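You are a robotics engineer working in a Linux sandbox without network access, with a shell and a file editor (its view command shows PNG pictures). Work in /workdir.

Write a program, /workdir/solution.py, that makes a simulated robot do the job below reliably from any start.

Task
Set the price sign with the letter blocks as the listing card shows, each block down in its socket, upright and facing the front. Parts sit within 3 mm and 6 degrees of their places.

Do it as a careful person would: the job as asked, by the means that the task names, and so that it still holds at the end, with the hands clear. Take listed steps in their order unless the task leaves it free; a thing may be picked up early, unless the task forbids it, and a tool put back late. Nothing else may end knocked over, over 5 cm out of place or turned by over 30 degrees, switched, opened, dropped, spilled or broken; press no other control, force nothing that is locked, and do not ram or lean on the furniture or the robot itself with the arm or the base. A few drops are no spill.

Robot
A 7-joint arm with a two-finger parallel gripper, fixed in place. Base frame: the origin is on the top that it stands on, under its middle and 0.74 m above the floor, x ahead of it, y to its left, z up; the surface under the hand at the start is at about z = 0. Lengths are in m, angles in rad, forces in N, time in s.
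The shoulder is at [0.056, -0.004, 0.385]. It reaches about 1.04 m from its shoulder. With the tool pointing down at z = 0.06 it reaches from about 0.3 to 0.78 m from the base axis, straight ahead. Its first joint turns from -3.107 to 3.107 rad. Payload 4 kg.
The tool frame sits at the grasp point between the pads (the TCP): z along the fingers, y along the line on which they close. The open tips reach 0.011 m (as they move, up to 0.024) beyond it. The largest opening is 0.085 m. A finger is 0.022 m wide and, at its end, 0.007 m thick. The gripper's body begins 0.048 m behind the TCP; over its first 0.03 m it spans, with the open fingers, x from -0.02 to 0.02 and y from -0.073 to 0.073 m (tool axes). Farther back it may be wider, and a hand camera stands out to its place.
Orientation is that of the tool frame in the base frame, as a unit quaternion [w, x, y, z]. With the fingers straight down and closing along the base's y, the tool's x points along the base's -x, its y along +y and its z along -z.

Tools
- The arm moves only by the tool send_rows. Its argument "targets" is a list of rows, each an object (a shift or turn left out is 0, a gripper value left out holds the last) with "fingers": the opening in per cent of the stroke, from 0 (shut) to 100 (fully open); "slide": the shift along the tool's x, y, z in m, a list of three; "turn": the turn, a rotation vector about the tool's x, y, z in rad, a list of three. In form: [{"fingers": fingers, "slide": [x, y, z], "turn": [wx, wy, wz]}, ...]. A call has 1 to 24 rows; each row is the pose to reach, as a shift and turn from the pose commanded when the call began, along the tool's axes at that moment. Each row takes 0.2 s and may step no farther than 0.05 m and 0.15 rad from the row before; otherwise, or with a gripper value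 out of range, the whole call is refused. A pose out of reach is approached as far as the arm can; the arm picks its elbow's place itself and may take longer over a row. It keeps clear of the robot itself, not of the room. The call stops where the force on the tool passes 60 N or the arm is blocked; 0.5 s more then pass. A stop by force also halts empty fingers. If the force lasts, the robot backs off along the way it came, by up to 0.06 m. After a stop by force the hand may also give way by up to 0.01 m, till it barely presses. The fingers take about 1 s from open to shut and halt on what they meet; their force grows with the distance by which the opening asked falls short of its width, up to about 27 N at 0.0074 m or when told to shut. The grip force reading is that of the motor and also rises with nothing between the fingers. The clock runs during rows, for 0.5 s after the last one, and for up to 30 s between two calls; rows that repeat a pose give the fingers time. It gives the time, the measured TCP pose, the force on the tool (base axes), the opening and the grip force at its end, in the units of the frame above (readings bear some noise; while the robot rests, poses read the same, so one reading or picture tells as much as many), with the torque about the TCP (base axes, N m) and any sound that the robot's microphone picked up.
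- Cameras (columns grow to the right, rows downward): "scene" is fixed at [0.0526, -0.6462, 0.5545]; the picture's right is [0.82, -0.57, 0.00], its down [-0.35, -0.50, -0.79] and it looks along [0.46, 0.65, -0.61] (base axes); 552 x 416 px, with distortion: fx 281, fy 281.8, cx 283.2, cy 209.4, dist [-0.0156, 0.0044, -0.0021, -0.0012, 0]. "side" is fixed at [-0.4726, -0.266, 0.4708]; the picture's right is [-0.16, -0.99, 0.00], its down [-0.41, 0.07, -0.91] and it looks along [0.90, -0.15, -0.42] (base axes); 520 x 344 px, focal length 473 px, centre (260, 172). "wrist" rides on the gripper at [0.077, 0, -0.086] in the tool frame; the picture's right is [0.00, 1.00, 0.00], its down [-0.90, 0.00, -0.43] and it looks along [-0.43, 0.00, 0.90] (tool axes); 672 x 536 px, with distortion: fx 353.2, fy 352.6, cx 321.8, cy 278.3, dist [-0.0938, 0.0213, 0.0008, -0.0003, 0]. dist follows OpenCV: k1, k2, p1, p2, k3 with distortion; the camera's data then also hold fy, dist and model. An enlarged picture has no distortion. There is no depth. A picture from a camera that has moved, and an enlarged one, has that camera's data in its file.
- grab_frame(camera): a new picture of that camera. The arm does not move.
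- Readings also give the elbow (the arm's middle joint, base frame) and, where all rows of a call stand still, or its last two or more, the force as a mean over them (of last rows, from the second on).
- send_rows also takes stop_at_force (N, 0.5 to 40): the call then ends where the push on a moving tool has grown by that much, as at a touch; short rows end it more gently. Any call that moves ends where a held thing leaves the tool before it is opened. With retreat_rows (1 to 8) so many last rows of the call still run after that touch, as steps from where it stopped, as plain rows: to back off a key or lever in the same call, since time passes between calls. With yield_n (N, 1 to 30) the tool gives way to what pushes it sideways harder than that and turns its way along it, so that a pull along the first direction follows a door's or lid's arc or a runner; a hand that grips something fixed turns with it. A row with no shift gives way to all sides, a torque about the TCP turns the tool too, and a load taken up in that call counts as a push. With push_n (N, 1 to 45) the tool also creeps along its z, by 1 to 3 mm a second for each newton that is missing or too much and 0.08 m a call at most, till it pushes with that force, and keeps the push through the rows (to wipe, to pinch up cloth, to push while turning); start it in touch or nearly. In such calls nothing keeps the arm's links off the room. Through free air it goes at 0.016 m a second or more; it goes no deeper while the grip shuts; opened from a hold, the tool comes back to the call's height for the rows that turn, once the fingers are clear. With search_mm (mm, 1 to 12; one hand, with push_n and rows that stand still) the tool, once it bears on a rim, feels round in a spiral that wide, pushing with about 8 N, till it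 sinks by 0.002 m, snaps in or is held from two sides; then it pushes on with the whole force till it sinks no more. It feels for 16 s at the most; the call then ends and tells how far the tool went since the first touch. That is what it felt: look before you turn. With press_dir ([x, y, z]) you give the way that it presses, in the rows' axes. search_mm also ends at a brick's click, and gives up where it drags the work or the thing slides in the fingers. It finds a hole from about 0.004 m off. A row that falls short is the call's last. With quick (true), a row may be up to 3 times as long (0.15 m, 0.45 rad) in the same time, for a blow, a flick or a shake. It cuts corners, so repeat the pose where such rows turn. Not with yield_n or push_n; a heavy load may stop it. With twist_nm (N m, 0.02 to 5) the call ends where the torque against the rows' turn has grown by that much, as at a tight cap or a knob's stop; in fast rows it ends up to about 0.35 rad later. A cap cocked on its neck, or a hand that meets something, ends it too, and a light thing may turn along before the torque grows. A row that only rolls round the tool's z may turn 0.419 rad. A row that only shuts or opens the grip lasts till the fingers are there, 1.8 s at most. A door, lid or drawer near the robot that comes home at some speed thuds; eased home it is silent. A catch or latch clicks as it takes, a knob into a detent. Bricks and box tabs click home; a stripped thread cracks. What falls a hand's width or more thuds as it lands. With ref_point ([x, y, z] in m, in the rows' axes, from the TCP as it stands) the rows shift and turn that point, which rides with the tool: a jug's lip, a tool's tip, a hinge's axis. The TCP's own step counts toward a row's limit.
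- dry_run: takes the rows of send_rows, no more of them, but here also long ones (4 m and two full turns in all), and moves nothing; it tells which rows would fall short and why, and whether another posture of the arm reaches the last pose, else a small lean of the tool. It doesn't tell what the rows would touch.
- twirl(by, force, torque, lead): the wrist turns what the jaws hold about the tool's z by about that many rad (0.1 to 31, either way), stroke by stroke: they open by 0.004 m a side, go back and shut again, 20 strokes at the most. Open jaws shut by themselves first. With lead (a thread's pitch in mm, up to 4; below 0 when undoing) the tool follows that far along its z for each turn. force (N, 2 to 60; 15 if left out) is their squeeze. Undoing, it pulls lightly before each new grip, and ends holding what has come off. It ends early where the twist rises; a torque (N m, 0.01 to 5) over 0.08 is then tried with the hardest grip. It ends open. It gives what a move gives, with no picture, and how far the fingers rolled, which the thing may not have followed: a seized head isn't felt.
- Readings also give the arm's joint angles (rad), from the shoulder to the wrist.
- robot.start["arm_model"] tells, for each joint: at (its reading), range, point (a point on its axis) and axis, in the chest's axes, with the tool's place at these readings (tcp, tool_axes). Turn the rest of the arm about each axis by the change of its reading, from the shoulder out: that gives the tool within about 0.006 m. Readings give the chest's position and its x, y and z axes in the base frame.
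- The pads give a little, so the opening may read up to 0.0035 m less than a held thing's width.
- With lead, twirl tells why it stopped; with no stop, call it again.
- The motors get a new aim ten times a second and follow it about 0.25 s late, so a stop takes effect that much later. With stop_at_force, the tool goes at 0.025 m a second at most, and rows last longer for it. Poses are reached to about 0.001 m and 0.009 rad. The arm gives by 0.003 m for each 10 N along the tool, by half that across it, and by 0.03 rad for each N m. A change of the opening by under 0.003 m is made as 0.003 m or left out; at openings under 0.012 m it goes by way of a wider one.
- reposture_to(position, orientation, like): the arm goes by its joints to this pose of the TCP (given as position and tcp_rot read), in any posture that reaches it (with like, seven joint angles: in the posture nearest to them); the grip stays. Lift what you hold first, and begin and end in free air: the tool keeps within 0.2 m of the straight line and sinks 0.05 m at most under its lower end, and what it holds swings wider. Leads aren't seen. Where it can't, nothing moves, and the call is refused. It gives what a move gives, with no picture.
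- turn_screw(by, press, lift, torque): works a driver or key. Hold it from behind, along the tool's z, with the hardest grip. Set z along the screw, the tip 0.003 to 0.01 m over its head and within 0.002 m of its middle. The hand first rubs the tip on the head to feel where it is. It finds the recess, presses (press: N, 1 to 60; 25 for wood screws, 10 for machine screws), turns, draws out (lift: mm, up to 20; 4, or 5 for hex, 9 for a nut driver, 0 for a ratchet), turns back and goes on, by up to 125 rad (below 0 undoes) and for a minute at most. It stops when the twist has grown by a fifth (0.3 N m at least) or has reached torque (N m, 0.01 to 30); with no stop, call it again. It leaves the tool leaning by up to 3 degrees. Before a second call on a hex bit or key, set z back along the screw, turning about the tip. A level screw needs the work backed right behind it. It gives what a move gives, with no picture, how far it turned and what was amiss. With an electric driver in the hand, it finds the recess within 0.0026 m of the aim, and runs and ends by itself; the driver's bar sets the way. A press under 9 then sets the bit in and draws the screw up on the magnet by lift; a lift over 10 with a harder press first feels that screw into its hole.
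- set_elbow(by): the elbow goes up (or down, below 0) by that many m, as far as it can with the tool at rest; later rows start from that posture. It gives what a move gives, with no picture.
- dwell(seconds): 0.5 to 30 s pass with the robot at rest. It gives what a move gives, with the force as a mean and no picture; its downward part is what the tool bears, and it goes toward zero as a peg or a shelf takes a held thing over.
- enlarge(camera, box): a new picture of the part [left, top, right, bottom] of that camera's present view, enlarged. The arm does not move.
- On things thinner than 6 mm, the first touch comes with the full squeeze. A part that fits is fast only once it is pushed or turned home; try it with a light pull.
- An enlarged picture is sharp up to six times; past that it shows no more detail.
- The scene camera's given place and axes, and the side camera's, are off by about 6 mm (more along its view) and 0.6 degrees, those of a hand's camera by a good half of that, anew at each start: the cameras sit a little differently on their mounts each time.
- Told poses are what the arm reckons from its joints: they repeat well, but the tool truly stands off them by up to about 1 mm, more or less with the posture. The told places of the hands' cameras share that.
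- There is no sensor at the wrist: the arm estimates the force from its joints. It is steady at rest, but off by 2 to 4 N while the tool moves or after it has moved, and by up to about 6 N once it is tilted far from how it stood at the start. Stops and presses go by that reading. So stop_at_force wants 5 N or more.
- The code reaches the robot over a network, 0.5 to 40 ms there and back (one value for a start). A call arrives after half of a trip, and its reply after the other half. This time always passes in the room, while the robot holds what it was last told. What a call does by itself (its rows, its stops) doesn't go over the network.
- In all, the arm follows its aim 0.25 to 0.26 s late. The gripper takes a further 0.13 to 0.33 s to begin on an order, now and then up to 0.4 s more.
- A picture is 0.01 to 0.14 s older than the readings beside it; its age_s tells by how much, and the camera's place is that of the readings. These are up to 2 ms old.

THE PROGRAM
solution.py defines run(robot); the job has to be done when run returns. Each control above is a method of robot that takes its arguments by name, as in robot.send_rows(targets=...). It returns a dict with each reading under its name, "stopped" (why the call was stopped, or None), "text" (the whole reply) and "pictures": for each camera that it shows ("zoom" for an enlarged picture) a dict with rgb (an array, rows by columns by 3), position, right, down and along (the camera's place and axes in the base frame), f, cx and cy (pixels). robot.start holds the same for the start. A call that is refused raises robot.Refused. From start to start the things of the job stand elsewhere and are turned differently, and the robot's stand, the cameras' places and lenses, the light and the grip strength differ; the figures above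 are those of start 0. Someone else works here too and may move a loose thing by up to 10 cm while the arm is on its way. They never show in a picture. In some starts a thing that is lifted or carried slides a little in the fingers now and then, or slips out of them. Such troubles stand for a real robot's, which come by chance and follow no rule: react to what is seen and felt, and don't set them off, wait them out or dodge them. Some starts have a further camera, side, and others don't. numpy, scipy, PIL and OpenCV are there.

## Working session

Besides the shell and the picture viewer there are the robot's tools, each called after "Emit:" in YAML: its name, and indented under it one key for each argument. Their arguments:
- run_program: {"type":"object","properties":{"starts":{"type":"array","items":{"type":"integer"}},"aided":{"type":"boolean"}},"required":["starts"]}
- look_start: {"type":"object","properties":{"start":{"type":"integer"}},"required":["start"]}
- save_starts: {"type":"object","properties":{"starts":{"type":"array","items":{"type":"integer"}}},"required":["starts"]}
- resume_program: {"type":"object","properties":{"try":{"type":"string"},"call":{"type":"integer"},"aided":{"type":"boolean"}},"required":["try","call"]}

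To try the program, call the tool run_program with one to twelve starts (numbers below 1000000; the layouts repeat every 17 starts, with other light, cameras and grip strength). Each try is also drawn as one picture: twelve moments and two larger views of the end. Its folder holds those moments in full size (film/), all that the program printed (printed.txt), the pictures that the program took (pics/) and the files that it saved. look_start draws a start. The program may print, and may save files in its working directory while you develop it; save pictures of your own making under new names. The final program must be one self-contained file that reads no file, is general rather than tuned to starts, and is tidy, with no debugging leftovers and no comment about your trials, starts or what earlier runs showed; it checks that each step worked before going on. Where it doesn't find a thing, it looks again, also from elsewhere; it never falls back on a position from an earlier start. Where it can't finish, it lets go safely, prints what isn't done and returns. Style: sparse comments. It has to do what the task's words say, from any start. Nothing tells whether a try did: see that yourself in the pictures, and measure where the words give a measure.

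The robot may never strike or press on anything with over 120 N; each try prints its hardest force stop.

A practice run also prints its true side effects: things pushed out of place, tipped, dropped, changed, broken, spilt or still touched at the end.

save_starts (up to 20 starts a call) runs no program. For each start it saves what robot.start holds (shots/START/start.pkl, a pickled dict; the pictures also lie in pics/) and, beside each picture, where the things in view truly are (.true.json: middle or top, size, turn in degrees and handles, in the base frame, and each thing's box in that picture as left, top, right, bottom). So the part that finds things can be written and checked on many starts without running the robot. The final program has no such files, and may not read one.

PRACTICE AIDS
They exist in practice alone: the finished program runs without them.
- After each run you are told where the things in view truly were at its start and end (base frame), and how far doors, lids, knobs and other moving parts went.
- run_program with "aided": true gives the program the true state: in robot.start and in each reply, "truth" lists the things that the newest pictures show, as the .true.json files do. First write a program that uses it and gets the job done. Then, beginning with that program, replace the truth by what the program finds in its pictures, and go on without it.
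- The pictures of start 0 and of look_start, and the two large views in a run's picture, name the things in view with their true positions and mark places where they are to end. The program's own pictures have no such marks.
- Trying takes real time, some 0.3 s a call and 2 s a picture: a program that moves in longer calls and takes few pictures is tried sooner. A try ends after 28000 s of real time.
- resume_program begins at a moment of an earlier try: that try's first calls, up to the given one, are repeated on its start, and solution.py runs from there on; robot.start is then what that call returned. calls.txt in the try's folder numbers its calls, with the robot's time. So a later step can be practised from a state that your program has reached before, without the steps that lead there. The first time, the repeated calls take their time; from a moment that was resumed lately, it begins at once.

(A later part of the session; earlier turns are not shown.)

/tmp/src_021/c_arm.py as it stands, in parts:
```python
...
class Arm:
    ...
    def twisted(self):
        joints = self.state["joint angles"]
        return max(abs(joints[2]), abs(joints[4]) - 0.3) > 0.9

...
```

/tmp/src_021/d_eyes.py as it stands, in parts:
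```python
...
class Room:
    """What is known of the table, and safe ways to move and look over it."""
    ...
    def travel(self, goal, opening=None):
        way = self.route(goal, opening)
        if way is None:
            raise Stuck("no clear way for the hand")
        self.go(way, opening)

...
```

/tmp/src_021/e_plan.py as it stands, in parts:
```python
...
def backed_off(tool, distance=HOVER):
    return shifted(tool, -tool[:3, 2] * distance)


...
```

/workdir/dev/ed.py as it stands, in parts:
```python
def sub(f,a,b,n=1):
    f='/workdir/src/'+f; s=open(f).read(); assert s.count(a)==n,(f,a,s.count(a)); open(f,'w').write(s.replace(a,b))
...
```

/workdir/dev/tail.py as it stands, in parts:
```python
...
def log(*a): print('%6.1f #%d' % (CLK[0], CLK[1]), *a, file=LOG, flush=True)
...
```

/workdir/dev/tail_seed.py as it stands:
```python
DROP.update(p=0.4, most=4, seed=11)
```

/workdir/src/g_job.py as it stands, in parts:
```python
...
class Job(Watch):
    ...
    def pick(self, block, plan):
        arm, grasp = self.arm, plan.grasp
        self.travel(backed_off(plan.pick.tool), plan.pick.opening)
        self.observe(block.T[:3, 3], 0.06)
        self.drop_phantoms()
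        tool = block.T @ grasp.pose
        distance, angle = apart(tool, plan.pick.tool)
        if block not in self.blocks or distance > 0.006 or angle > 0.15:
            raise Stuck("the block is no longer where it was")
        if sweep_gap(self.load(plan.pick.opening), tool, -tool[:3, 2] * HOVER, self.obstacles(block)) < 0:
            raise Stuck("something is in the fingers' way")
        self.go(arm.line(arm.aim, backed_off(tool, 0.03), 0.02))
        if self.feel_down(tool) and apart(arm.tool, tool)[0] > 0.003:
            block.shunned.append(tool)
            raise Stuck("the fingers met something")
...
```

Emit:
run_program:
  starts: [59,64,61]
  aided: true

```text
start 59: the program ran to its end; ended at 1055 s after 586 calls; force stops 0; side effects: none; picture: runs/022_start59/film.png
truly, at the start (base frame, m): price sign base middle [0.478, -0.031, 0.022], turned -14.0 degrees; letter j block middle [0.237, 0.013, 0.027], turned -1.0 degrees; letter a block middle [0.655, 0.002, 0.027], turned -5.0 degrees; letter c block middle [0.72, 0.06, 0.027], turned -93.0 degrees; letter k block middle [0.304, 0.068, 0.027], turned -4.0 degrees; letter e block middle [0.169, -0.043, 0.027], turned -96.0 degrees; letter t block middle [0.713, -0.064, 0.027], turned -3.0 degrees; letter x block middle [0.778, -0.006, 0.027], turned -5.0 degrees; letter s block middle [0.181, 0.08, 0.027], turned -7.0 degrees; dollar sign block middle [0.293, -0.055, 0.027], turned -96.0 degrees; digit one block middle [0.782, 0.056, 0.027], turned -95.0 degrees; digit eight block middle [0.651, -0.06, 0.027], turned -5.0 degrees; listing card middle [0.47, 0.288, 0.133], turned -1.0 degrees; letter d block middle [0.658, 0.064, 0.027], turned 85.0 degrees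; digit three block middle [0.717, -0.002, 0.027], turned 89.0 degrees; letter r block middle [0.299, 0.007, 0.027], turned -97.0 degrees
truly, at the end (base frame, m): price sign base middle [0.478, -0.031, 0.022], turned -14.0 degrees; letter j block middle [0.413, 0.02, 0.051], turned -14.0 degrees; letter a block middle [0.442, 0.012, 0.051], turned -14.0 degrees; letter c block middle [0.472, 0.006, 0.051], turned -14.0 degrees; letter k block middle [0.501, -0.003, 0.051], turned -14.0 degrees; letter e block middle [0.53, -0.009, 0.051], turned -14.0 degrees; letter t block middle [0.559, -0.017, 0.051], turned -14.0 degrees; letter x block middle [0.397, -0.047, 0.029], turned -13.0 degrees; letter s block middle [0.427, -0.053, 0.029], turned -14.0 degrees; dollar sign block middle [0.485, -0.068, 0.029], turned -14.0 degrees; digit one block middle [0.514, -0.076, 0.029], turned -14.0 degrees; digit eight block middle [0.542, -0.083, 0.029], turned -14.0 degrees; letter r block middle [0.299, 0.007, 0.027], turned -97.0 degrees; letter m block middle [0.231, -0.049, 0.027], turned -7.0 degrees; letter d block middle [0.658, 0.064, 0.027], turned 85.0 degrees; digit three block middle [0.717, -0.002, 0.027], turned 89.0 degrees
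Looking again: the arm stopped on its way (dropped).
Looking again: the arm stopped on its way (stopped in row 15: the held thing left the tool; the commanded pose is now the measured one).
Looking again: the arm stopped on its way (fell short).
Looking again: the arm stopped on its way (dropped).
Looking again: the block slipped out.
Looking again: the arm stopped on its way (dropped).
Looking again: the arm stopped on its way (stopped in row 7: the held thing left the tool; the commanded pose is now the measured one).
Looking again: something is in the fingers' way.
The sign is set as the card shows.

start 64: the program ran to its end; ended at 790 s after 468 calls; force stops 0; side effects: none; picture: runs/022_start64/film.png
truly, at the start (base frame, m): price sign base middle [0.482, 0.012, 0.022], turned 5.0 degrees; letter j block middle [0.239, 0.011, 0.027], turned 5.0 degrees; letter a block middle [0.674, -0.001, 0.027], turned 7.0 degrees; letter c block middle [0.726, 0.069, 0.027], turned -82.0 degrees; letter k block middle [0.3, 0.074, 0.027], turned 2.0 degrees; letter e block middle [0.178, -0.052, 0.027], turned -89.0 degrees; letter t block middle [0.744, -0.054, 0.027], turned 8.0 degrees; letter x block middle [0.796, 0.016, 0.027], turned 7.0 degrees; letter s block middle [0.176, 0.072, 0.027], turned -1.0 degrees; dollar sign block middle [0.302, -0.05, 0.027], turned -90.0 degrees; digit one block middle [0.788, 0.078, 0.027], turned -83.0 degrees; digit eight block middle [0.682, -0.063, 0.027], turned 6.0 degrees; listing card middle [0.448, 0.304, 0.133], turned -6.0 degrees; digit five block middle [0.238, 0.073, 0.027], turned -1.0 degrees; letter r block middle [0.301, 0.012, 0.027], turned -90.0 degrees; first block board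 middle [0.239, 0.011, 0.004], turned 1.0 degrees
truly, at the end (base frame, m): price sign base middle [0.482, 0.012, 0.022], turned 5.0 degrees; letter j block middle [0.404, 0.038, 0.051], turned 5.0 degrees; letter a block middle [0.435, 0.041, 0.051], turned 6.0 degrees; letter c block middle [0.465, 0.044, 0.051], turned 5.0 degrees; letter k block middle [0.494, 0.047, 0.051], turned 5.0 degrees; letter e block middle [0.524, 0.049, 0.051], turned 5.0 degrees; letter t block middle [0.553, 0.052, 0.051], turned 6.0 degrees; letter x block middle [0.411, -0.029, 0.029], turned 5.0 degrees; letter s block middle [0.441, -0.026, 0.029], turned 5.0 degrees; dollar sign block middle [0.501, -0.021, 0.029], turned 5.0 degrees; digit one block middle [0.531, -0.018, 0.029], turned 6.0 degrees; digit eight block middle [0.56, -0.015, 0.029], turned 5.0 degrees; letter r block middle [0.301, 0.012, 0.027], turned -93.0 degrees; letter d block middle [0.665, 0.06, 0.027], turned 96.0 degrees; letter m block middle [0.24, -0.053, 0.027], turned -7.0 degrees; digit three block middle [0.735, 0.007, 0.027], turned 100.0 degrees
Looking again: the arm stopped on its way (dropped).
Looking again: the arm stopped on its way (dropped).
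Looking again: the arm stopped on its way (dropped).
Looking again: the arm stopped on its way (dropped).
The sign is set as the card shows.

start 61: the program ran to its end; ended at 821 s after 491 calls; force stops 0; side effects: none; picture: runs/022_start61/film.png
truly, at the start (base frame, m): price sign base middle [0.466, -0.009, 0.022], turned 2.0 degrees; letter j block middle [0.23, 0.014, 0.027], turned -1.0 degrees; letter a block middle [0.663, 0.008, 0.027], turned 0.0 degrees; letter c block middle [0.723, 0.071, 0.027], turned -88.0 degrees; letter k block middle [0.297, 0.071, 0.027], turned -4.0 degrees; letter e block middle [0.163, -0.042, 0.027], turned -95.0 degrees; letter t block middle [0.726, -0.053, 0.027], turned 1.0 degrees; letter x block middle [0.786, 0.011, 0.027], turned 0.0 degrees; letter s block middle [0.173, 0.081, 0.027], turned -7.0 degrees; dollar sign block middle [0.287, -0.052, 0.027], turned -96.0 degrees; digit one block middle [0.785, 0.073, 0.027], turned -90.0 degrees; digit eight block middle [0.664, -0.054, 0.027], turned -1.0 degrees; letter d block middle [0.661, 0.07, 0.027], turned 89.0 degrees; letter r block middle [0.292, 0.009, 0.027], turned -96.0 degrees; digit three block middle [0.725, 0.009, 0.027], turned 93.0 degrees; second block board middle [0.725, 0.009, 0.004], turned 1.0 degrees
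truly, at the end (base frame, m): price sign base middle [0.466, -0.008, 0.022], turned 2.0 degrees; letter j block middle [0.39, 0.022, 0.051], turned 3.0 degrees; letter a block middle [0.42, 0.024, 0.051], turned 3.0 degrees; letter c block middle [0.45, 0.025, 0.051], turned 3.0 degrees; letter k block middle [0.48, 0.027, 0.051], turned 3.0 degrees; letter e block middle [0.51, 0.028, 0.051], turned 3.0 degrees; letter t block middle [0.54, 0.029, 0.051], turned 2.0 degrees; letter x block middle [0.393, -0.045, 0.029], turned 3.0 degrees; letter s block middle [0.423, -0.044, 0.029], turned 2.0 degrees; dollar sign block middle [0.483, -0.041, 0.029], turned 2.0 degrees; digit one block middle [0.513, -0.041, 0.029], turned 2.0 degrees; digit eight block middle [0.542, -0.039, 0.029], turned 2.0 degrees; letter r block middle [0.292, 0.009, 0.027], turned -96.0 degrees; letter d block middle [0.661, 0.07, 0.027], turned 89.0 degrees; letter m block middle [0.225, -0.047, 0.027], turned -7.0 degrees; digit three block middle [0.725, 0.009, 0.027], turned 93.0 degrees
Looking again: the arm stopped on its way (dropped).
Looking again: the arm stopped on its way (dropped).
Looking again: the arm stopped on its way (dropped).
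Looking again: the arm stopped on its way (dropped).
The sign is set as the card shows.
```

```bash
cd /workdir; cut -c1-230 runs/022_start59/log.txt | grep -v -E "  hold|  pre|release|STOP touch|touch F" | head -150
```

```text
  23.4 #14 find_sign -> ([478.1, -31.3, -0.0], np.float64(-13.3), [0.5, -1.0, 2.0])
  31.1 #24 observe [715.4, 0.6, 48.0] gone [] new ?~(717,-2,27)0.77 T(714,-63,27)1.00 X~(779,-5,27)1.00 A(655,1,27)1.00 8~(652,-61,27)1.00 ?~(776,-66,27)0.56 1(782,57,27)0.99 C(720,60,27)1.00 ?~(658,64,27)0.71
  40.6 #30 observe [237.4, 9.4, 48.0] gone [] new J(237,13,27)1.00 ?~(232,-49,27)0.71 ?~(175,18,27)0.68 E(170,-44,27)1.00 ?~(299,8,27)0.69 S~(180,80,27)0.99 ?~(242,75,27)0.88 K(304,70,27)1.00 $~(293,-54,27)1.00
  45.8 #33 note_spares -> [('a', [717.0, -2.0]), ('b', [776.0, -67.0]), ('c', [658.0, 63.0]), ('d', [232.0, -49.0]), ('e', [175.0, 18.0]), ('f', [299.0, 8.0]), ('g', [243.0, 74.0])]
  52.9 #36 examine X X [779.2, -5.1, 27.0] -> X True 1.0 True
  52.9 #36 note_spares -> [('a', [717.0, -2.0]), ('b', [776.0, -67.0]), ('c', [658.0, 63.0]), ('d', [232.0, -49.0]), ('e', [175.0, 18.0]), ('f', [299.0, 8.0]), ('g', [243.0, 74.0])]
  60.4 #39 examine $ $ [293.6, -54.4, 27.0] -> $ True 0.99 True
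  60.4 #39 note_spares -> [('a', [717.0, -2.0]), ('b', [776.0, -67.0]), ('c', [658.0, 63.0]), ('d', [231.0, -49.0]), ('e', [175.0, 18.0]), ('f', [299.0, 7.0]), ('g', [243.0, 74.0])]
  68.6 #42 examine 8 8 [651.8, -60.0, 27.0] -> 8 True 1.0 True
  68.6 #42 note_spares -> [('a', [717.0, -2.0]), ('b', [776.0, -67.0]), ('c', [658.0, 63.0]), ('d', [231.0, -49.0]), ('e', [175.0, 18.0]), ('f', [299.0, 7.0]), ('g', [243.0, 74.0])]
  68.6 #43 pick E to [530, -9, 51] up c1.62 tilt 30>30 roll 6>60 w24
  93.6 #54 DROP E [454.9, -9.3, 132.8] 0.0
  93.6 #54 STUCK step the arm stopped on its way (dropped)
  95.0 #55 search E
  95.0 #55 comb ([455.0, -9.0], True, {})
 108.7 #64 comb ([469.0, -70.0], False, {})
 118.2 #67 observe [468.9, -70.3, 48.0] gone [] new E_(470,-177,12)1.00
 130.7 #74 search -> True
 145.3 #77 free_spot -> [562.8, -194.6, 0.0]
 145.3 #78 pick E to [563, -195, 19] up c3.14 tilt 38>52 roll -43>122 w24
 160.5 #86 STOP 15: the held thing left the tool F [-1.7, -0.3, 0.8] [522.1, -208.9, 122.9]
 160.5 #86 STUCK step the arm stopped on its way (stopped in row 15: the held thing left the tool; the commanded pose is now the measured one)
 162.2 #87 search E
 162.2 #87 comb ([522.0, -209.0], True, {})
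 164.9 #90 observe [522.1, -208.9, 48.0] gone [] new E_(522,-170,12)1.00
 176.2 #97 search -> True
 190.6 #100 free_spot -> [400.2, -187.3, 0.0]
 190.6 #101 pick E to [400, -187, 19] up c3.01 tilt 37>52 roll 28>102 w24
 226.1 #117 JOINTS [-1.576, 1.136, -0.265, 2.079, -1.077, 0.674, 3.065]
 226.1 #118 pick $ to [485, -67, 29] up c0.61 tilt 8>7 roll 7>80 w24
 229.7 #119 JOINTS [-0.806, 0.791, -0.833, 2.353, -2.072, -0.644, 2.136]
 237.3 #125 JOINTS [-0.836, 0.749, -0.869, 2.374, -2.119, -0.651, 2.168]
 240.8 #126 JOINTS [-0.815, 1.59, -1.731, 1.967, -1.62, -1.84, 3.058]
 240.8 #126 STUCK step the arm stopped on its way (fell short)
 240.8 #126 put_aside 
 241.6 #127 JOINTS [-0.817, 1.59, -1.731, 1.967, -1.62, -1.838, 3.058]
 244.5 #129 JOINTS [-1.442, 1.417, -1.916, 2.026, -1.817, -1.663, 2.813]
 244.5 #130 free_spot -> [484.9, -176.4, 0.0]
 246.7 #131 JOINTS [-1.026, 1.484, -1.581, 1.621, -1.756, -1.665, 2.314]
 250.9 #133 JOINTS [-1.026, 1.6, -1.489, 1.63, -1.635, -1.576, 2.295]
 252.7 #134 JOINTS [-1.023, 1.609, -1.475, 1.625, -1.627, -1.562, 2.297]
 254.2 #135 JOINTS [-1.023, 1.609, -1.477, 1.625, -1.627, -1.562, 2.297]
 255.9 #136 JOINTS [-1.011, 1.508, -1.55, 1.595, -1.731, -1.635, 2.313]
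 263.1 #138 JOINTS [-0.564, 0.88, -0.309, 1.613, -2.8, -0.838, 2.995]
 265.4 #139 JOINTS [-1.072, 0.579, -1.204, 1.655, -2.58, -1.302, 2.656]
 278.4 #141 pick 1 to [514, -74, 29] up c0.59 tilt 8>8 roll -9>91 w24
 294.7 #151 DROP 1 [546.8, -59.6, 128.1] 0.0
 294.7 #151 STUCK step the arm stopped on its way (dropped)
 296.1 #152 search 1
 296.1 #152 comb ([547.0, -60.0], True, {})
 297.9 #155   sign True [0.0, -1.2, -0.3] -2.0
 311.1 #162 observe [546.8, -59.6, 48.0] gone [] new ?~(661,-34,27)0.00
 311.1 #162 comb ([661.0, -34.0], True, {'recentre': False})
 321.3 #165 observe [661.4, -34.0, 48.0] gone [] new ?~_(667,-30,20)0.00
 357.7 #182 examine 1 ? [667.1, -30.0, 20.0] -> 1 True 0.98 True
 357.7 #182 search -> True
 365.0 #185 free_spot -> [562.6, -196.0, -0.0]
 365.0 #186 pick 1 to [563, -196, 12] LYING c5.01 tilt 0>0 roll -84>8 w38
 370.5 #188 observe [667.1, -30.0, 20.0] gone [] new ?~(657,40,27)0.00
 385.8 #198 DROP 1 [562.6, -196.9, 92.5] 0.0
 385.8 #198 STUCK step the block slipped out
 388.5 #200 search 1
 388.5 #200 comb ([563.0, -197.0], True, {})
 390.3 #203 observe [562.6, -196.9, 48.0] gone [] new ?~_(633,-272,12)0.00
 412.5 #213 examine 1 ? [631.1, -272.5, 12.0] -> 1 True 0.98 True
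 412.5 #213 search -> True
 420.0 #216 free_spot -> [315.3, -199.5, -0.0]
 420.0 #217 pick 1 to [315, -199, 12] LYING c3.74 tilt 0>0 roll -18>-20 w24
 452.4 #234 free_spot -> [510.0, -245.3, -0.0]
 452.4 #235 pick 1 to [510, -245, 19] up c3.14 tilt 38>53 roll -12>91 w24
 466.1 #243 TEXT heard: thud
 468.1 #245 DROP 1 [371.5, -228.6, 119.7] 0.0
 468.1 #245 STUCK step the arm stopped on its way (dropped)
 469.4 #246 search 1
 469.4 #246 comb ([372.0, -229.0], True, {})
 471.6 #249 observe [371.5, -228.6, 48.0] gone [('E', [400.4, -188.9, 19.0])] new ?~_(343,-183,12)0.00 E_(428,-168,12)1.00
 493.5 #259 examine 1 ? [343.6, -183.2, 12.0] -> 1 True 0.99 True
 493.5 #259 search -> True
 502.8 #262 free_spot -> [548.9, -254.4, -0.0]
 502.8 #263 pick E to [549, -254, 12] LYING c3.58 tilt 0>0 roll 67>-75 w24
 540.0 #281 free_spot -> [432.1, -226.9, -0.0]
 540.0 #282 pick E to [432, -227, 19] up c3.06 tilt 38>52 roll -57>100 w24
 575.5 #300 free_spot -> [562.6, -196.0, -0.0]
 575.5 #301 pick 1 to [563, -196, 12] LYING c3.81 tilt 0>0 roll 31>-81 w24
 608.7 #318 free_spot -> [322.1, -170.3, -0.0]
 608.7 #319 pick 1 to [322, -170, 19] up c3.38 tilt 37>53 roll -103>-14 w24
 633.4 #334 pick A to [442, 11, 51] up c0.41 tilt 0>0 roll 89>75 w24
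 645.9 #337 observe [655.8, 3.5, 27.0] gone [('?', [656.6, 40.0, 27.0])] new 
 656.3 #344   sign True [1.0, 0.8, -0.1] 0.1
 666.6 #353 pick 1 to [515, -75, 29] up c0.44 tilt 0>0 roll -24>86 w24
 687.4 #362   sign True [-1.1, -0.8, -0.1] -2.1
 698.4 #371 pick S to [426, -55, 29] up c1.82 tilt 30>30 roll -20>-3 w24
 716.9 #380   sign True [-0.2, 1.5, 0.3] 1.9
 728.2 #389 pick X to [397, -47, 29] up c1.16 tilt 8>8 roll -5>-6 w24
 744.8 #397 STOP 7: the held thing left the tool F [-0.8, -0.5, 1.3] [588.5, -26.0, 129.2]
 744.8 #397 STUCK step the arm stopped on its way (stopped in row 7: the held thing left the tool; the commanded pose is now the measured one)
 746.1 #398 search X
 746.1 #398 comb ([588.0, -26.0], True, {})
 747.9 #401   sign True [0.6, -1.3, 0.1] 2.8
 747.9 #401 observe [588.5, -26.0, 48.0] gone [] new X~(652,-18,27)1.00
 758.4 #407 search -> True
 758.4 #408 pick $ to [485, -69, 29] up c0.53 tilt 0>0 roll -81>-4 w24
 797.0 #426 pick K to [500, -2, 51] up c0.37 tilt 8>7 roll -17>-12 w24
 824.2 #441 PUSH None [503.2, -3.2, 77.4] [-2.0, 1.2, 9.4]
 827.5 #445 pick J to [413, 18, 51] up c1.65 tilt 15>15 roll -3>-13 w24
 845.3 #454   sign True [0.3, 1.4, -0.2] 2.5
 855.8 #463 pick C to [472, 6, 51] up c0.30 tilt 0>0 roll -98>-14 w24
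 885.5 #478 PUSH None [472.7, 5.4, 76.6] [-5.3, 1.5, 10.6]
 888.7 #482 pick E to [531, -9, 51] up c0.03 tilt 0>0 roll -27>-12 w24
 915.1 #497 PUSH None [529.7, -8.5, 77.2] [-4.5, -1.2, 9.5]
 918.2 #501 pick T to [559, -16, 51] up c0.00 tilt 0>0 roll 3>-11 w24
 945.4 #519 pick X to [397, -49, 29] up c1.93 tilt 0>0 roll -4>-5 w24
 954.0 #521 STUCK step something is in the fingers' way
 963.4 #524 free_spot -> [445.9, -169.1, -0.0]
 963.4 #525 pick X to [446, -169, 19] up c0.69 tilt 0>0 roll 86>55 w24
 991.2 #540 pick X to [397, -49, 29] up c0.37 tilt 0>0 roll -34>-5 w24
1005.3 #549   sign True [-0.0, 2.8, 0.7] 8.4
1017.4 #559 pick 8 to [543, -81, 29] up c0.33 tilt 0>0 roll 2>-3 w24
1030.3 #568   sign True [-0.7, -1.4, -0.5] -9.2
1034.3 #571   sign True [-0.9, -0.2, -0.9] 6.3
1042.4 #577 inspect 
1054.5 #586   sign True [1.3, 1.1, 0.6] 4.7
1054.5 #586 END real 835
```

```bash
cd /workdir; cat src/e_plan.py; for d in runs/01[7-9]_* runs/02*_*; do n=$(grep -c JOINTS $d/log.txt 2>/dev/null); f=$(grep -c "fell short" $d/log.txt 2>/dev/null); [ "$n" != "0" ] && echo $d $n $f; done; sed -n 115,128p runs/022_start59/calls.txt | cut -c1-200
```

```text
# ---------------------------------------------------------------- choosing a grasp

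HOVER = 0.065
CARRY = 0.085
MARGIN = 0.006
PICK_TILT, TABLE_TILT, SOCKET_TILT = 1.15, 0.95, 0.65
HEADINGS = 8

Grasp = namedtuple("Grasp", "pose width cost")
Pass = namedtuple("Pass", "cost tool opening")
Plan = namedtuple("Plan", "cost grasp pick lift target put")


def all_grasps():
    """Tool poses in a block's frame, leaning about the line on which the fingers close."""
    closings = [(turn(UP * k * np.pi / 2), 0.024, (0.01, 0.003, -0.008)) for k in range(4)]
    closings += [(turn(EX * k * np.pi / 2), 0.038, (0,)) for k in (-1, 1)]
    for (base, width, heights), lean in itertools.product(closings, np.arange(-24, 24) * np.pi / 24):
        R = base @ turn(EY * lean) @ FINGERS_DOWN
        for height, (depth, cost) in itertools.product(heights, ((0.008, 0), (0.004, 0.2), (0, 0.5))):
            yield Grasp(pose(UP * height + R[:, 2] * (depth - tip_reach(width)), R), width, cost + (width > 0.03))


GRASPS = list(all_grasps())
GRASP_WAYS = np.array([grasp.pose[:3, 2] for grasp in GRASPS])
GRASP_COSTS = np.array([grasp.cost for grasp in GRASPS])


def tilts(T):
    return np.arccos(np.clip(-GRASP_WAYS @ T[2, :3], -1, 1))


def backed_off(tool, distance=HOVER):
    return shifted(tool, -tool[:3, 2] * distance)


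def tightness(gap):
    return 3 * max(1 - gap / MARGIN, 0) ** 2 if gap > 0.001 else np.inf


def sweep_gap(boxes, tool, way, obstacles):
    steps = np.append(np.arange(0, norm(way), 0.012), norm(way))
    return clearance(joined(placed(boxes, shifted(tool, unit(way) * s)) for s in steps), obstacles, MARGIN)


def strain(arm, *tools):
    if not all(arm.reaches(T) for T in tools):
        return np.inf
    return max(30 * max(0.03 - arm.slack(T), 0) + 0.05 * arm.roll(T) ** 2 + 2 * max(0.1 - arm.bend(T), 0)
               for T in tools)


def open_pass(arm, T, grasp, obstacles, plays):
    """The open hand's way to or from a block, along the fingers."""
    tool = T @ grasp.pose
    cost = strain(arm, tool, backed_off(tool))
    if cost == np.inf:
        return Pass(cost, tool, 0)
    shut = clearance(placed(hand_boxes(grasp.width), tool), obstacles, MARGIN)
    options = []
    for k, play in enumerate(plays):
        gap = min(shut, sweep_gap(hand_boxes(grasp.width + play), tool, -tool[:3, 2] * HOVER, obstacles))
        options.append(Pass(cost + 0.3 * k + tightness(gap), tool, grasp.width + play))
        if gap >= shut:
            break
    return min(options, key=lambda p: p.cost)


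def loaded_way(arm, T, grasp, obstacles, straight):
    """The cost and the shift that take a gripped block up to the carrying height."""
    tool, rise = T @ grasp.pose, max(CARRY - underside(T), 0.02)
    touching = clearance(block_box(T), obstacles, MARGIN)
    options = []
    for k, slant in enumerate((0,) if straight else (0, 0.5, 1)):
        way = UP * (1 - slant) - tool[:3, 2] * slant
        way = way * rise / way[2]
        cost = strain(arm, shifted(tool, way)) + 0.05 * k
        if cost < np.inf and (slant == 0 or sweep_gap(block_box(T), pose(way / 4), way * 0.75, obstacles)
                              > min(touching + 0.004, 0.004)):
            cost += tightness(sweep_gap(hand_boxes(grasp.width), tool, way, obstacles))
            options.append((cost, way))
    return min(options, key=lambda o: o[0], default=(np.inf, None))


def best_plan(arm, block, start, targets, obstacles, to_socket):
    """The best way to take a block from a pose to one of the (pose, cost) targets, or None."""
    shunned, seated = (block.shunned, block.socket) if start is block.T else ([], None)
    here = tilts(start)
    options = []
    for k, (target, extra) in enumerate(targets):
        there = tilts(target)
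        rough = GRASP_COSTS + here + 1.5 * there + extra
        steep = (here < PICK_TILT) & (there < (SOCKET_TILT if to_socket else TABLE_TILT))
        options += [(rough[g], g, k) for g in np.flatnonzero(steep)]

    @functools.cache
    def take(g):
        if (to_socket and GRASPS[g].width > 0.03) or any(apart(start @ GRASPS[g].pose, T)[1] < 0.2 for T in shunned):
            return np.inf, None, None
        pick = open_pass(arm, start, GRASPS[g], obstacles, (0.016, 0.009))
        cost, way = loaded_way(arm, start, GRASPS[g], obstacles, seated) if pick.cost < np.inf else (0, None)
        return pick.cost + cost, pick, way

    best = None
    for rough, g, k in sorted(options):
        if best and rough >= best.cost:
            break
        grasp, target = GRASPS[g], targets[k][0]
        cost, pick, lift = take(g)
        if rough + cost < (best.cost if best else np.inf):
            put = open_pass(arm, target, grasp, obstacles, (0.009,))
            if put.cost < np.inf:
                cost += rough + put.cost + loaded_way(arm, target, grasp, obstacles, True)[0]
                if cost < (best.cost if best else np.inf):
                    best = Plan(cost, grasp, pick, lift, target, put)
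    return best


def resting_poses(spot, yaw):
    """Ways to set a block down on a spot: standing, then lying on each side, at each heading."""
    turns = [np.eye(3)] + [LYING @ turn(UP * k * np.pi / 2) for k in range(4)]
    for R, k in itertools.product(turns, range(HEADINGS)):
        T = pose(spot, turn(UP * (yaw + k * 2 * np.pi / HEADINGS)) @ R)
        yield shifted(T, UP * (spot[2] - underside(T)))


runs/017_start31 8 0
runs/018_start42 1 0
runs/018_start43 1 0
runs/020_start57 1 0
runs/022_start59 13 1
115 217.4 s send_rows
116 217.4 s enlarge
117 226.1 s set_elbow
118 226.1 s dry_run
119 229.7 s send_rows
120 229.7 s enlarge
121 231.9 s send_rows
122 234.0 s send_rows
123 234.0 s enlarge
124 235.4 s send_rows
125 237.3 s send_rows
126 240.8 s send_rows
127 241.6 s set_elbow
128 241.8 s dry_run
```

View /workdir/runs/022_start59/film.png

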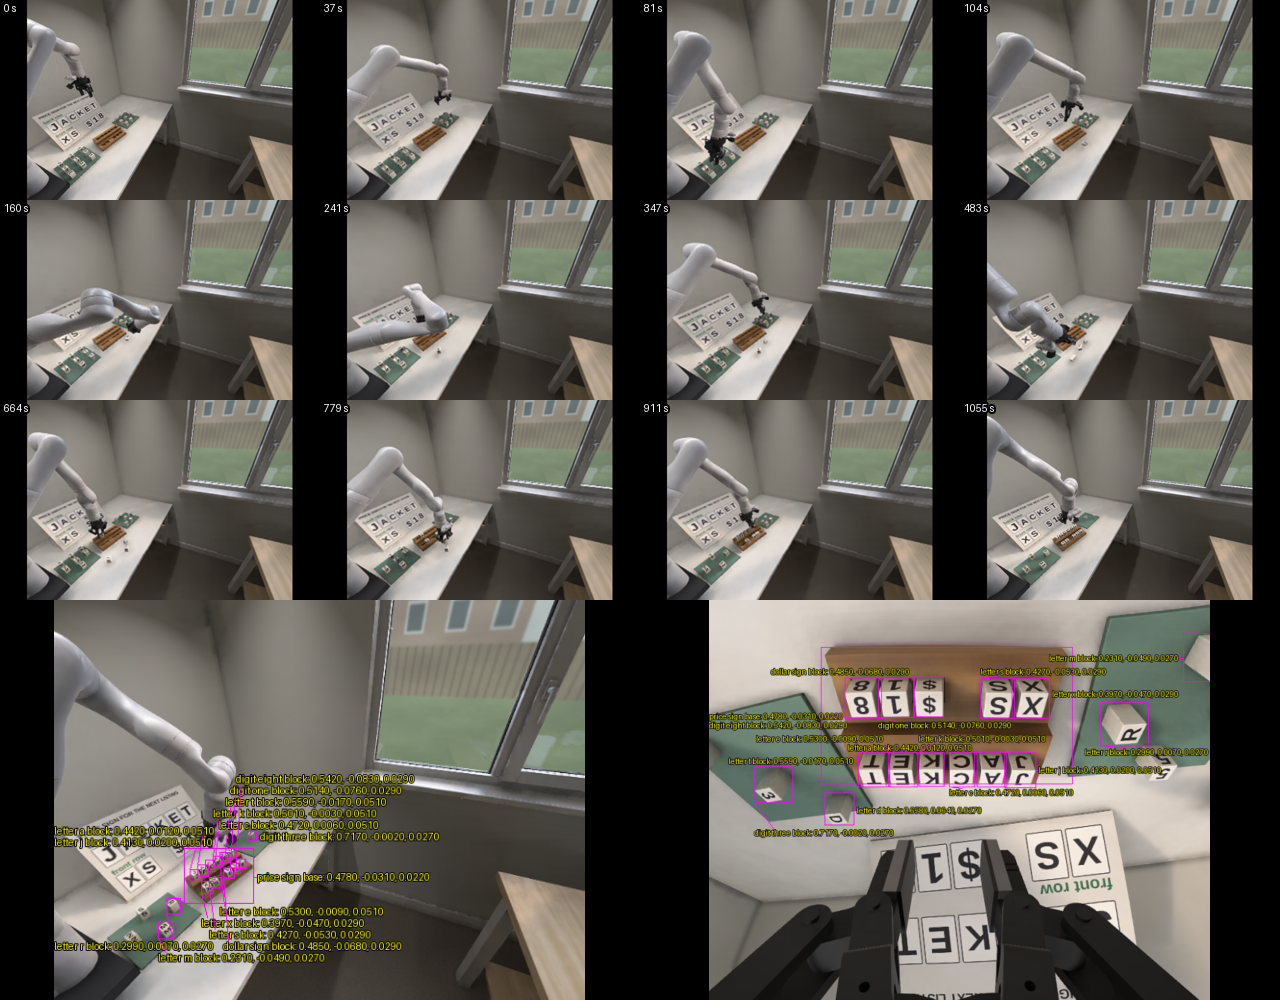

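```bash
cd /workdir; PYTHONPATH=dev python3 - <<'EOF'
from ed import *
sub('g_job.py','''        self.travel(backed_off(plan.pick.tool), plan.pick.opening)
''','''        self.travel(backed_off(plan.pick.tool), plan.pick.opening)
        if arm.twisted():
            self.straighten()
            self.travel(backed_off(plan.pick.tool), plan.pick.opening)
''')
EOF
cat >> dev/tail.py <<'EOF'
_str = Room.straighten
def straighten(self):
    if not self.arm.twisted(): return
    q = self.arm.state['joint angles']; _str(self); log('STRAIGHTEN', q, '->', self.arm.state['joint angles'])
Room.straighten = straighten
EOF
dev/mk.sh dev/tail.py dev/tail_drop.py dev/tail_seed.py
```

```text
2083 solution.py
```

Emit:
run_program:
  starts: [59,31,51,57]
  aided: true

```text
start 59: the program ran to its end; ended at 613 s after 395 calls; force stops 0; side effects: none; picture: runs/023_start59/film.png
truly, at the start (base frame, m): price sign base middle [0.478, -0.031, 0.022], turned -14.0 degrees; letter j block middle [0.237, 0.013, 0.027], turned -1.0 degrees; letter a block middle [0.655, 0.002, 0.027], turned -5.0 degrees; letter c block middle [0.72, 0.06, 0.027], turned -93.0 degrees; letter k block middle [0.304, 0.068, 0.027], turned -4.0 degrees; letter e block middle [0.169, -0.043, 0.027], turned -96.0 degrees; letter t block middle [0.713, -0.064, 0.027], turned -3.0 degrees; letter x block middle [0.778, -0.006, 0.027], turned -5.0 degrees; letter s block middle [0.181, 0.08, 0.027], turned -7.0 degrees; dollar sign block middle [0.293, -0.055, 0.027], turned -96.0 degrees; digit one block middle [0.782, 0.056, 0.027], turned -95.0 degrees; digit eight block middle [0.651, -0.06, 0.027], turned -5.0 degrees; listing card middle [0.47, 0.288, 0.133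], turned -1.0 degrees; letter d block middle [0.658, 0.064, 0.027], turned 85.0 degrees; digit three block middle [0.717, -0.002, 0.027], turned 89.0 degrees; letter r block middle [0.299, 0.007, 0.027], turned -97.0 degrees
truly, at the end (base frame, m): price sign base middle [0.478, -0.032, 0.022], turned -14.0 degrees; letter j block middle [0.413, 0.019, 0.051], turned -14.0 degrees; letter a block middle [0.443, 0.012, 0.051], turned -14.0 degrees; letter c block middle [0.472, 0.005, 0.051], turned -16.0 degrees; letter k block middle [0.501, -0.003, 0.051], turned -14.0 degrees; letter e block middle [0.53, -0.009, 0.051], turned -13.0 degrees; letter t block middle [0.559, -0.016, 0.051], turned -14.0 degrees; letter x block middle [0.397, -0.047, 0.029], turned -14.0 degrees; letter s block middle [0.427, -0.054, 0.029], turned -14.0 degrees; dollar sign block middle [0.485, -0.069, 0.029], turned -13.0 degrees; digit one block middle [0.513, -0.076, 0.029], turned -13.0 degrees; digit eight block middle [0.543, -0.083, 0.029], turned -14.0 degrees; letter r block middle [0.299, 0.007, 0.027], turned -97.0 degrees; letter d block middle [0.658, 0.064, 0.027], turned 85.0 degrees; letter m block middle [0.231, -0.049, 0.027], turned -7.0 degrees; digit three block middle [0.717, -0.002, 0.027], turned 89.0 degrees
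Looking again: the arm stopped on its way (dropped).
Looking again: the arm stopped on its way (dropped).
Looking again: the arm stopped on its way (dropped).
Looking again: the arm stopped on its way (dropped).
The sign is set as the card shows.

start 31: the program ran to its end; ended at 746 s after 473 calls; force stops 0; side effects: none; picture: runs/023_start31/film.png
truly, at the start (base frame, m): price sign base middle [0.491, -0.018, 0.022], turned -3.0 degrees; letter j block middle [0.228, 0.007, 0.027], turned 2.0 degrees; letter a block middle [0.66, 0.003, 0.027], turned -9.0 degrees; letter c block middle [0.73, 0.056, 0.027], turned -97.0 degrees; letter k block middle [0.291, 0.067, 0.027], turned -1.0 degrees; letter e block middle [0.164, -0.054, 0.027], turned -92.0 degrees; letter t block middle [0.713, -0.067, 0.027], turned -8.0 degrees; letter x block middle [0.783, -0.014, 0.027], turned -9.0 degrees; letter s block middle [0.167, 0.07, 0.027], turned -4.0 degrees; dollar sign block middle [0.288, -0.057, 0.027], turned -93.0 degrees; digit one block middle [0.792, 0.047, 0.027], turned -99.0 degrees; digit eight block middle [0.652, -0.059, 0.027], turned -9.0 degrees; digit three block middle [0.722, -0.006, 0.027], turned 84.0 degrees; letter l block middle [0.775, -0.076, 0.027], turned -11.0 degrees; letter d block middle [0.669, 0.064, 0.027], turned 80.0 degrees; second block board middle [0.722, -0.006, 0.004], turned -8.0 degrees
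truly, at the end (base frame, m): price sign base middle [0.491, -0.019, 0.022], turned -3.0 degrees; letter j block middle [0.418, 0.02, 0.051], turned -4.0 degrees; letter a block middle [0.448, 0.017, 0.051], turned -3.0 degrees; letter c block middle [0.477, 0.016, 0.051], turned -3.0 degrees; letter k block middle [0.508, 0.014, 0.051], turned -3.0 degrees; letter e block middle [0.538, 0.013, 0.051], turned -3.0 degrees; letter t block middle [0.568, 0.012, 0.051], turned -3.0 degrees; letter x block middle [0.414, -0.048, 0.029], turned -3.0 degrees; letter s block middle [0.445, -0.05, 0.029], turned -3.0 degrees; dollar sign block middle [0.505, -0.054, 0.029], turned -3.0 degrees; digit one block middle [0.534, -0.055, 0.029], turned -3.0 degrees; digit eight block middle [0.564, -0.056, 0.029], turned -3.0 degrees; letter r block middle [0.29, 0.005, 0.027], turned -93.0 degrees; letter d block middle [0.669, 0.064, 0.027], turned 80.0 degrees; digit three block middle [0.722, -0.006, 0.027], turned 84.0 degrees; second block board middle [0.722, -0.006, 0.004], turned -8.0 degrees
Looking again: the arm stopped on its way (dropped).
Looking again: the block slipped out.
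Looking again: the block slipped out.
Looking again: the arm stopped on its way (dropped).
Looking again: the block is not between the fingers.
Looking again: the block is no longer where it was.
The sign is set as the card shows.

start 51: the program ran to its end; ended at 692 s after 456 calls; force stops 0; side effects: none; picture: runs/023_start51/film.png
truly, at the start (base frame, m): price sign base middle [0.308, -0.373, 0.022], turned -42.0 degrees; letter j block middle [0.166, -0.142, 0.027], turned -39.0 degrees; letter a block middle [0.469, -0.446, 0.027], turned -43.0 degrees; letter c block middle [0.557, -0.441, 0.027], turned -131.0 degrees; letter k block middle [0.253, -0.139, 0.027], turned -42.0 degrees; letter e block middle [0.078, -0.145, 0.027], turned -133.0 degrees; letter t block middle [0.474, -0.534, 0.027], turned -41.0 degrees; letter x block middle [0.562, -0.528, 0.027], turned -43.0 degrees; letter s block middle [0.163, -0.055, 0.027], turned -45.0 degrees; dollar sign block middle [0.168, -0.23, 0.027], turned -134.0 degrees; digit one block middle [0.603, -0.482, 0.027], turned -133.0 degrees; digit eight block middle [0.428, -0.493, 0.027], turned -43.0 degrees; listing card middle [0.515, -0.102, 0.133], turned -39.0 degrees; letter d block middle [0.51, -0.4, 0.027], turned 47.0 degrees; digit five block middle [0.208, -0.097, 0.027], turned -46.0 degrees; letter r block middle [0.211, -0.185, 0.027], turned -135.0 degrees
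truly, at the end (base frame, m): price sign base middle [0.308, -0.373, 0.022], turned -42.0 degrees; letter j block middle [0.276, -0.298, 0.051], turned -41.0 degrees; letter a block middle [0.298, -0.318, 0.051], turned -42.0 degrees; letter c block middle [0.32, -0.337, 0.051], turned -42.0 degrees; letter k block middle [0.342, -0.358, 0.051], turned -42.0 degrees; letter e block middle [0.365, -0.378, 0.051], turned -42.0 degrees; letter t block middle [0.387, -0.398, 0.051], turned -42.0 degrees; letter x block middle [0.23, -0.348, 0.029], turned -42.0 degrees; letter s block middle [0.253, -0.368, 0.029], turned -42.0 degrees; dollar sign block middle [0.297, -0.408, 0.029], turned -42.0 degrees; digit one block middle [0.319, -0.429, 0.029], turned -42.0 degrees; digit eight block middle [0.341, -0.448, 0.029], turned -42.0 degrees; letter d block middle [0.51, -0.4, 0.027], turned 47.0 degrees; letter r block middle [0.211, -0.185, 0.027], turned -135.0 degrees; digit three block middle [0.515, -0.487, 0.027], turned 51.0 degrees; second block board middle [0.515, -0.487, 0.004], turned -42.0 degrees
Looking again: the arm stopped on its way (dropped).
Looking again: the arm stopped on its way (dropped).
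Looking again: the arm stopped on its way (dropped).
Looking again: the arm stopped on its way (dropped).
Looking again: the block is no longer where it was.
The sign is set as the card shows.

start 57: the program ran to its end; ended at 658 s after 429 calls; force stops 0; side effects: none; picture: runs/023_start57/film.png
truly, at the start (base frame, m): price sign base middle [0.48, 0.022, 0.022], turned 0.0 degrees; letter j block middle [0.241, 0.031, 0.027], turned 5.0 degrees; letter a block middle [0.662, 0.004, 0.027], turned 4.0 degrees; letter c block middle [0.718, 0.072, 0.027], turned -84.0 degrees; letter k block middle [0.302, 0.094, 0.027], turned 2.0 degrees; letter e block middle [0.18, -0.032, 0.027], turned -90.0 degrees; letter t block middle [0.73, -0.051, 0.027], turned 6.0 degrees; letter x block middle [0.786, 0.016, 0.027], turned 4.0 degrees; letter s block middle [0.178, 0.092, 0.027], turned -1.0 degrees; dollar sign block middle [0.304, -0.03, 0.027], turned -90.0 degrees; digit one block middle [0.78, 0.078, 0.027], turned -86.0 degrees; digit eight block middle [0.668, -0.057, 0.027], turned 4.0 degrees; listing card middle [0.47, 0.297, 0.133], turned 1.0 degrees; letter r block middle [0.303, 0.032, 0.027], turned -91.0 degrees; letter d block middle [0.656, 0.066, 0.027], turned 94.0 degrees; digit five block middle [0.24, 0.093, 0.027], turned -2.0 degrees
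truly, at the end (base frame, m): price sign base middle [0.48, 0.022, 0.022], turned 0.0 degrees; letter j block middle [0.405, 0.055, 0.051], turned 0.0 degrees; letter a block middle [0.434, 0.056, 0.051], turned 0.0 degrees; letter c block middle [0.464, 0.056, 0.051], turned 1.0 degrees; letter k block middle [0.495, 0.056, 0.051], turned 1.0 degrees; letter e block middle [0.525, 0.056, 0.051], turned 0.0 degrees; letter t block middle [0.555, 0.056, 0.051], turned 0.0 degrees; letter x block middle [0.405, -0.012, 0.029], turned 0.0 degrees; letter s block middle [0.435, -0.013, 0.029], turned 0.0 degrees; dollar sign block middle [0.495, -0.013, 0.029], turned 0.0 degrees; digit one block middle [0.525, -0.012, 0.029], turned 0.0 degrees; digit eight block middle [0.555, -0.012, 0.029], turned 0.0 degrees; letter r block middle [0.303, 0.032, 0.027], turned -91.0 degrees; letter d block middle [0.656, 0.066, 0.027], turned 94.0 degrees; letter m block middle [0.242, -0.031, 0.027], turned -1.0 degrees; digit three block middle [0.724, 0.01, 0.027], turned 98.0 degrees
Looking again: the block slipped out.
Looking again: the block slipped out.
Looking again: the arm stopped on its way (dropped).
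Looking again: the arm stopped on its way (dropped).
Looking again: the block is no longer where it was.
The sign is set as the card shows.
```

```bash
cd /workdir; for d in runs/023_*; do echo == $d; grep -E "STRAIGHTEN|JOINTS|STUCK" $d/log.txt | cut -c1-200; done; grep -n -B8 -A8 "not between" runs/023_start31/log.txt | cut -c1-220
```

```text
== runs/023_start31
  88.1 #55 STUCK step the arm stopped on its way (dropped)
 151.4 #92 STUCK step the block slipped out
 221.0 #134 STUCK step the block slipped out
 265.0 #160 STUCK step the arm stopped on its way (dropped)
 371.9 #223 STUCK step the block is not between the fingers
 387.6 #231 STUCK step the block is no longer where it was
== runs/023_start51
  73.5 #46 STRAIGHTEN [-0.717, 0.838, -0.169, 1.709, 1.215, 0.707, 1.038] -> [-1.044, 0.463, 0.223, 1.447, -0.103, 1.248, 0.094]
  89.5 #57 STUCK step the arm stopped on its way (dropped)
 137.4 #84 STRAIGHTEN [-1.316, 0.744, 0.361, 1.925, -1.255, 0.667, -1.005] -> [-1.433, 0.728, 0.188, 1.92, -1.155, 0.565, -1.072]
 176.1 #109 STUCK step the arm stopped on its way (dropped)
 259.4 #161 STUCK step the arm stopped on its way (dropped)
 306.8 #190 STUCK step the arm stopped on its way (dropped)
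 343.5 #208 STRAIGHTEN [-2.653, 1.323, -1.038, 1.894, 0.723, 0.592, 1.23] -> [-2.147, 0.962, -0.176, 1.913, -0.846, 0.665, 2.63]
 653.6 #426 STRAIGHTEN [-1.677, 1.241, 0.414, 1.41, -1.211, 1.454, -0.375] -> [-1.868, 1.211, 0.07, 1.398, -0.958, 1.241, -0.492]
 656.1 #429 STUCK step the block is no longer where it was
== runs/023_start57
  80.1 #54 STUCK step the block slipped out
 160.0 #102 STUCK step the block slipped out
 201.3 #128 STUCK step the arm stopped on its way (dropped)
 273.5 #169 STUCK step the arm stopped on its way (dropped)
 338.2 #202 STRAIGHTEN [-1.499, 1.438, -0.979, 1.827, 0.278, 0.384, 1.606] -> [-1.045, 1.108, -0.218, 1.84, -1.182, 0.784, 2.826]
 502.7 #317 STUCK step the block is no longer where it was
 520.5 #324 STRAIGHTEN [-0.017, 0.902, 0.648, 1.747, -1.47, 1.012, -0.93] -> [-0.152, 0.33, 0.045, 1.642, -0.016, 1.168, 0.016]
== runs/023_start59
  87.5 #54 STUCK step the arm stopped on its way (dropped)
 211.3 #131 STUCK step the arm stopped on its way (dropped)
 266.4 #164 STUCK step the arm stopped on its way (dropped)
 325.3 #195 STRAIGHTEN [-1.133, 1.573, -0.906, 0.805, 0.176, 1.452, 2.056] -> [-0.937, 1.428, -0.204, 0.822, -0.508, 1.508, 2.375]
 341.5 #206 STUCK step the arm stopped on its way (dropped)
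 367.1 #217 STRAIGHTEN [0.452, 0.745, 0.908, 1.763, -1.049, 1.019, -1.368] -> [0.141, 0.614, 0.384, 1.751, -0.705, 0.771, -1.627]
58- 330.1 #199 pick E to [563, -163, 12] LYING c5.89 tilt 53>38 roll -35>-97 w24
59- 338.9 #202 observe [459.5, -165.9, 19.0] gone [] new ?~(450,16,63)0.00
60- 342.4 #205   pre [-3.7, 0.4, 23.4] true [-4.2, 1.0, 23.7] up [-793.4, -0.7, -608.7]
61- 349.7 #209   hold d [0.0, 0.0, 0.0] rot [0.0, 0.0, 0.0] SAME ('err', [0.9, -0.2, -0.1], 90, 'true', [-4.6, 0.2, 23.5])
62- 355.6 #211 STOP 6: touch F [0.5, 0.6, 1.9] [563.6, -151.1, 34.1]
63- 355.6 #211 release off [-0.1, 0.5, 1.2]
64- 364.0 #217 free_spot -> [443.2, -155.9, -0.0]
65- 364.0 #218 pick E to [443, -156, 19] up c3.29 tilt 37>53 roll -56>103 w24
66: 371.9 #223 STUCK step the block is not between the fingers
67- 379.9 #227 free_spot -> [403.3, -153.6, -0.0]
68- 379.9 #228 pick E to [403, -154, 19] up c3.10 tilt 38>52 roll 123>12 w24
69- 387.6 #231 observe [563.0, -162.2, 12.0] gone [('E', [563.0, -162.2, 12.0])] new ?~_(508,-148,12)0.00
70- 387.6 #231 STUCK step the block is no longer where it was
71- 389.6 #232 search E
72- 389.6 #232 comb ([563.0, -162.0], True, {})
73- 405.4 #243 search -> True
74- 416.6 #246 free_spot -> [403.3, -153.6, -0.0]
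```

```bash
cd /workdir; grep -B5 -A10 "no longer" runs/023_start51/log.txt | cut -c1-220; echo; grep -B5 -A8 "no longer" runs/023_start57/log.txt | cut -c1-220; ls runs/023_start31/pics | grep -E "^2(2|3)"; ls runs/023_start51/pics | grep -E "^4(2|3)"; sed -n 218,232p runs/023_start31/calls.txt
```

```text
 648.9 #422 STOP 7: touch F [-2.4, 1.1, 2.0] [175.4, -503.3, 35.9]
 648.9 #422 release off [0.2, -0.3, 0.1]
 653.6 #426 STRAIGHTEN [-1.677, 1.241, 0.414, 1.41, -1.211, 1.454, -0.375] -> [-1.868, 1.211, 0.07, 1.398, -0.958, 1.241, -0.492]
 653.6 #427 pick E to [363, -378, 51] up c0.32 tilt 0>0 roll -102>10 w24
 656.1 #429 observe [194.4, -501.4, 19.0] gone [('E', [194.4, -501.4, 19.0])] new E(191,-502,19)1.00
 656.1 #429 STUCK step the block is no longer where it was
 656.1 #430 pick E to [363, -378, 51] up c0.31 tilt 0>0 roll -101>10 w24
 661.4 #435   pre [-0.2, 0.8, 25.7] true [-0.7, -0.6, 25.9] up [-3.9, -2.1, -1000.0]
 669.2 #439   hold d [-0.0, 0.7, 0.1] rot [-0.5, 0.0, -1.5]  ('err', [-1.1, 0.4, -0.8], 0, 'true', [0.9, 0.3, 26.6])
 671.6 #441   hold d [0.0, -0.1, -0.4] rot [1.2, -0.0, -2.9]  ('err', [-0.8, 1.1, -0.9], 0, 'true', [0.6, -0.5, 26.3])
 676.7 #444 STOP 8: touch F [-1.9, 1.7, 1.6] [364.1, -377.8, 77.2]
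 676.7 #444 release off [-0.0, -0.3, 0.7]
 679.5 #447 inspect 
 688.1 #453 observe [160.9, -145.2, 48.0] gone [('d', [127.3, -183.5, 27.0])] new d(123,-188,27)0.99
 691.7 #456   sign True [0.3, 1.2, -0.5] -0.1
 691.7 #456 END real 496

 492.0 #308   hold d [-0.0, 0.1, 0.3] rot [-1.7, 0.0, 0.3]  ('err', [-0.2, -0.5, -0.5], 0, 'true', [-0.6, -0.1, 26.5])
 497.1 #311 STOP 9: touch F [0.6, 0.8, 0.8] [525.9, -12.0, 55.1]
 497.1 #311 release off [-0.0, 0.2, 0.7]
 499.8 #315 pick 8 to [555, -12, 29] up c0.34 tilt 0>0 roll 8>1 w24
 502.7 #317 observe [669.3, -60.0, 27.0] gone [('8', [669.3, -60.0, 27.0])] new 8~(668,-57,27)1.00
 502.7 #317 STUCK step the block is no longer where it was
 510.4 #321 examine 8 8 [669.3, -57.1, 27.0] -> 8 True 0.99 True
 520.5 #324 STRAIGHTEN [-0.017, 0.902, 0.648, 1.747, -1.47, 1.012, -0.93] -> [-0.152, 0.33, 0.045, 1.642, -0.016, 1.168, 0.016]
 520.5 #325 pick 8 to [555, -12, 29] up c0.34 tilt 0>0 roll 8>1 w24
 527.4 #330   pre [-0.3, 0.9, 25.5] true [-0.4, 1.0, 25.8] up [1.9, 4.0, -1000.0]
 532.6 #334   hold d [-0.0, -0.7, 0.5] rot [-2.1, 0.0, 13.0]  ('err', [0.5, -1.0, -0.5], 0, 'true', [-0.8, 0.4, 26.5])
 535.8 #336   hold d [-0.0, 0.2, 0.0] rot [-0.4, 0.0, 0.3]  ('err', [0.1, -0.2, -0.1], 0, 'true', [-0.5, -0.2, 26.1])
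 540.9 #339 STOP 9: touch F [0.7, 0.8, 2.1] [555.5, -11.8, 55.1]
 540.9 #339 release off [-0.1, -0.3, 0.2]
221_zoom.json
221_zoom.png
225_zoom.json
225_zoom.png
229_zoom.json
229_zoom.png
233_wrist.json
233_wrist.png
237_zoom.json
237_zoom.png
422_zoom.json
422_zoom.png
426_zoom.json
426_zoom.png
429_zoom.json
429_zoom.png
435_zoom.json
435_zoom.png
438_zoom.json
438_zoom.png
218 365.1 s dry_run
219 367.8 s send_rows
220 367.9 s enlarge
221 369.5 s send_rows
222 371.9 s send_rows
223 371.9 s enlarge
224 374.2 s send_rows
225 376.8 s dry_run
226 379.9 s send_rows
227 379.9 s grab_frame
228 380.9 s dry_run
229 385.4 s send_rows
230 387.6 s send_rows
231 387.6 s enlarge
232 389.6 s send_rows
```

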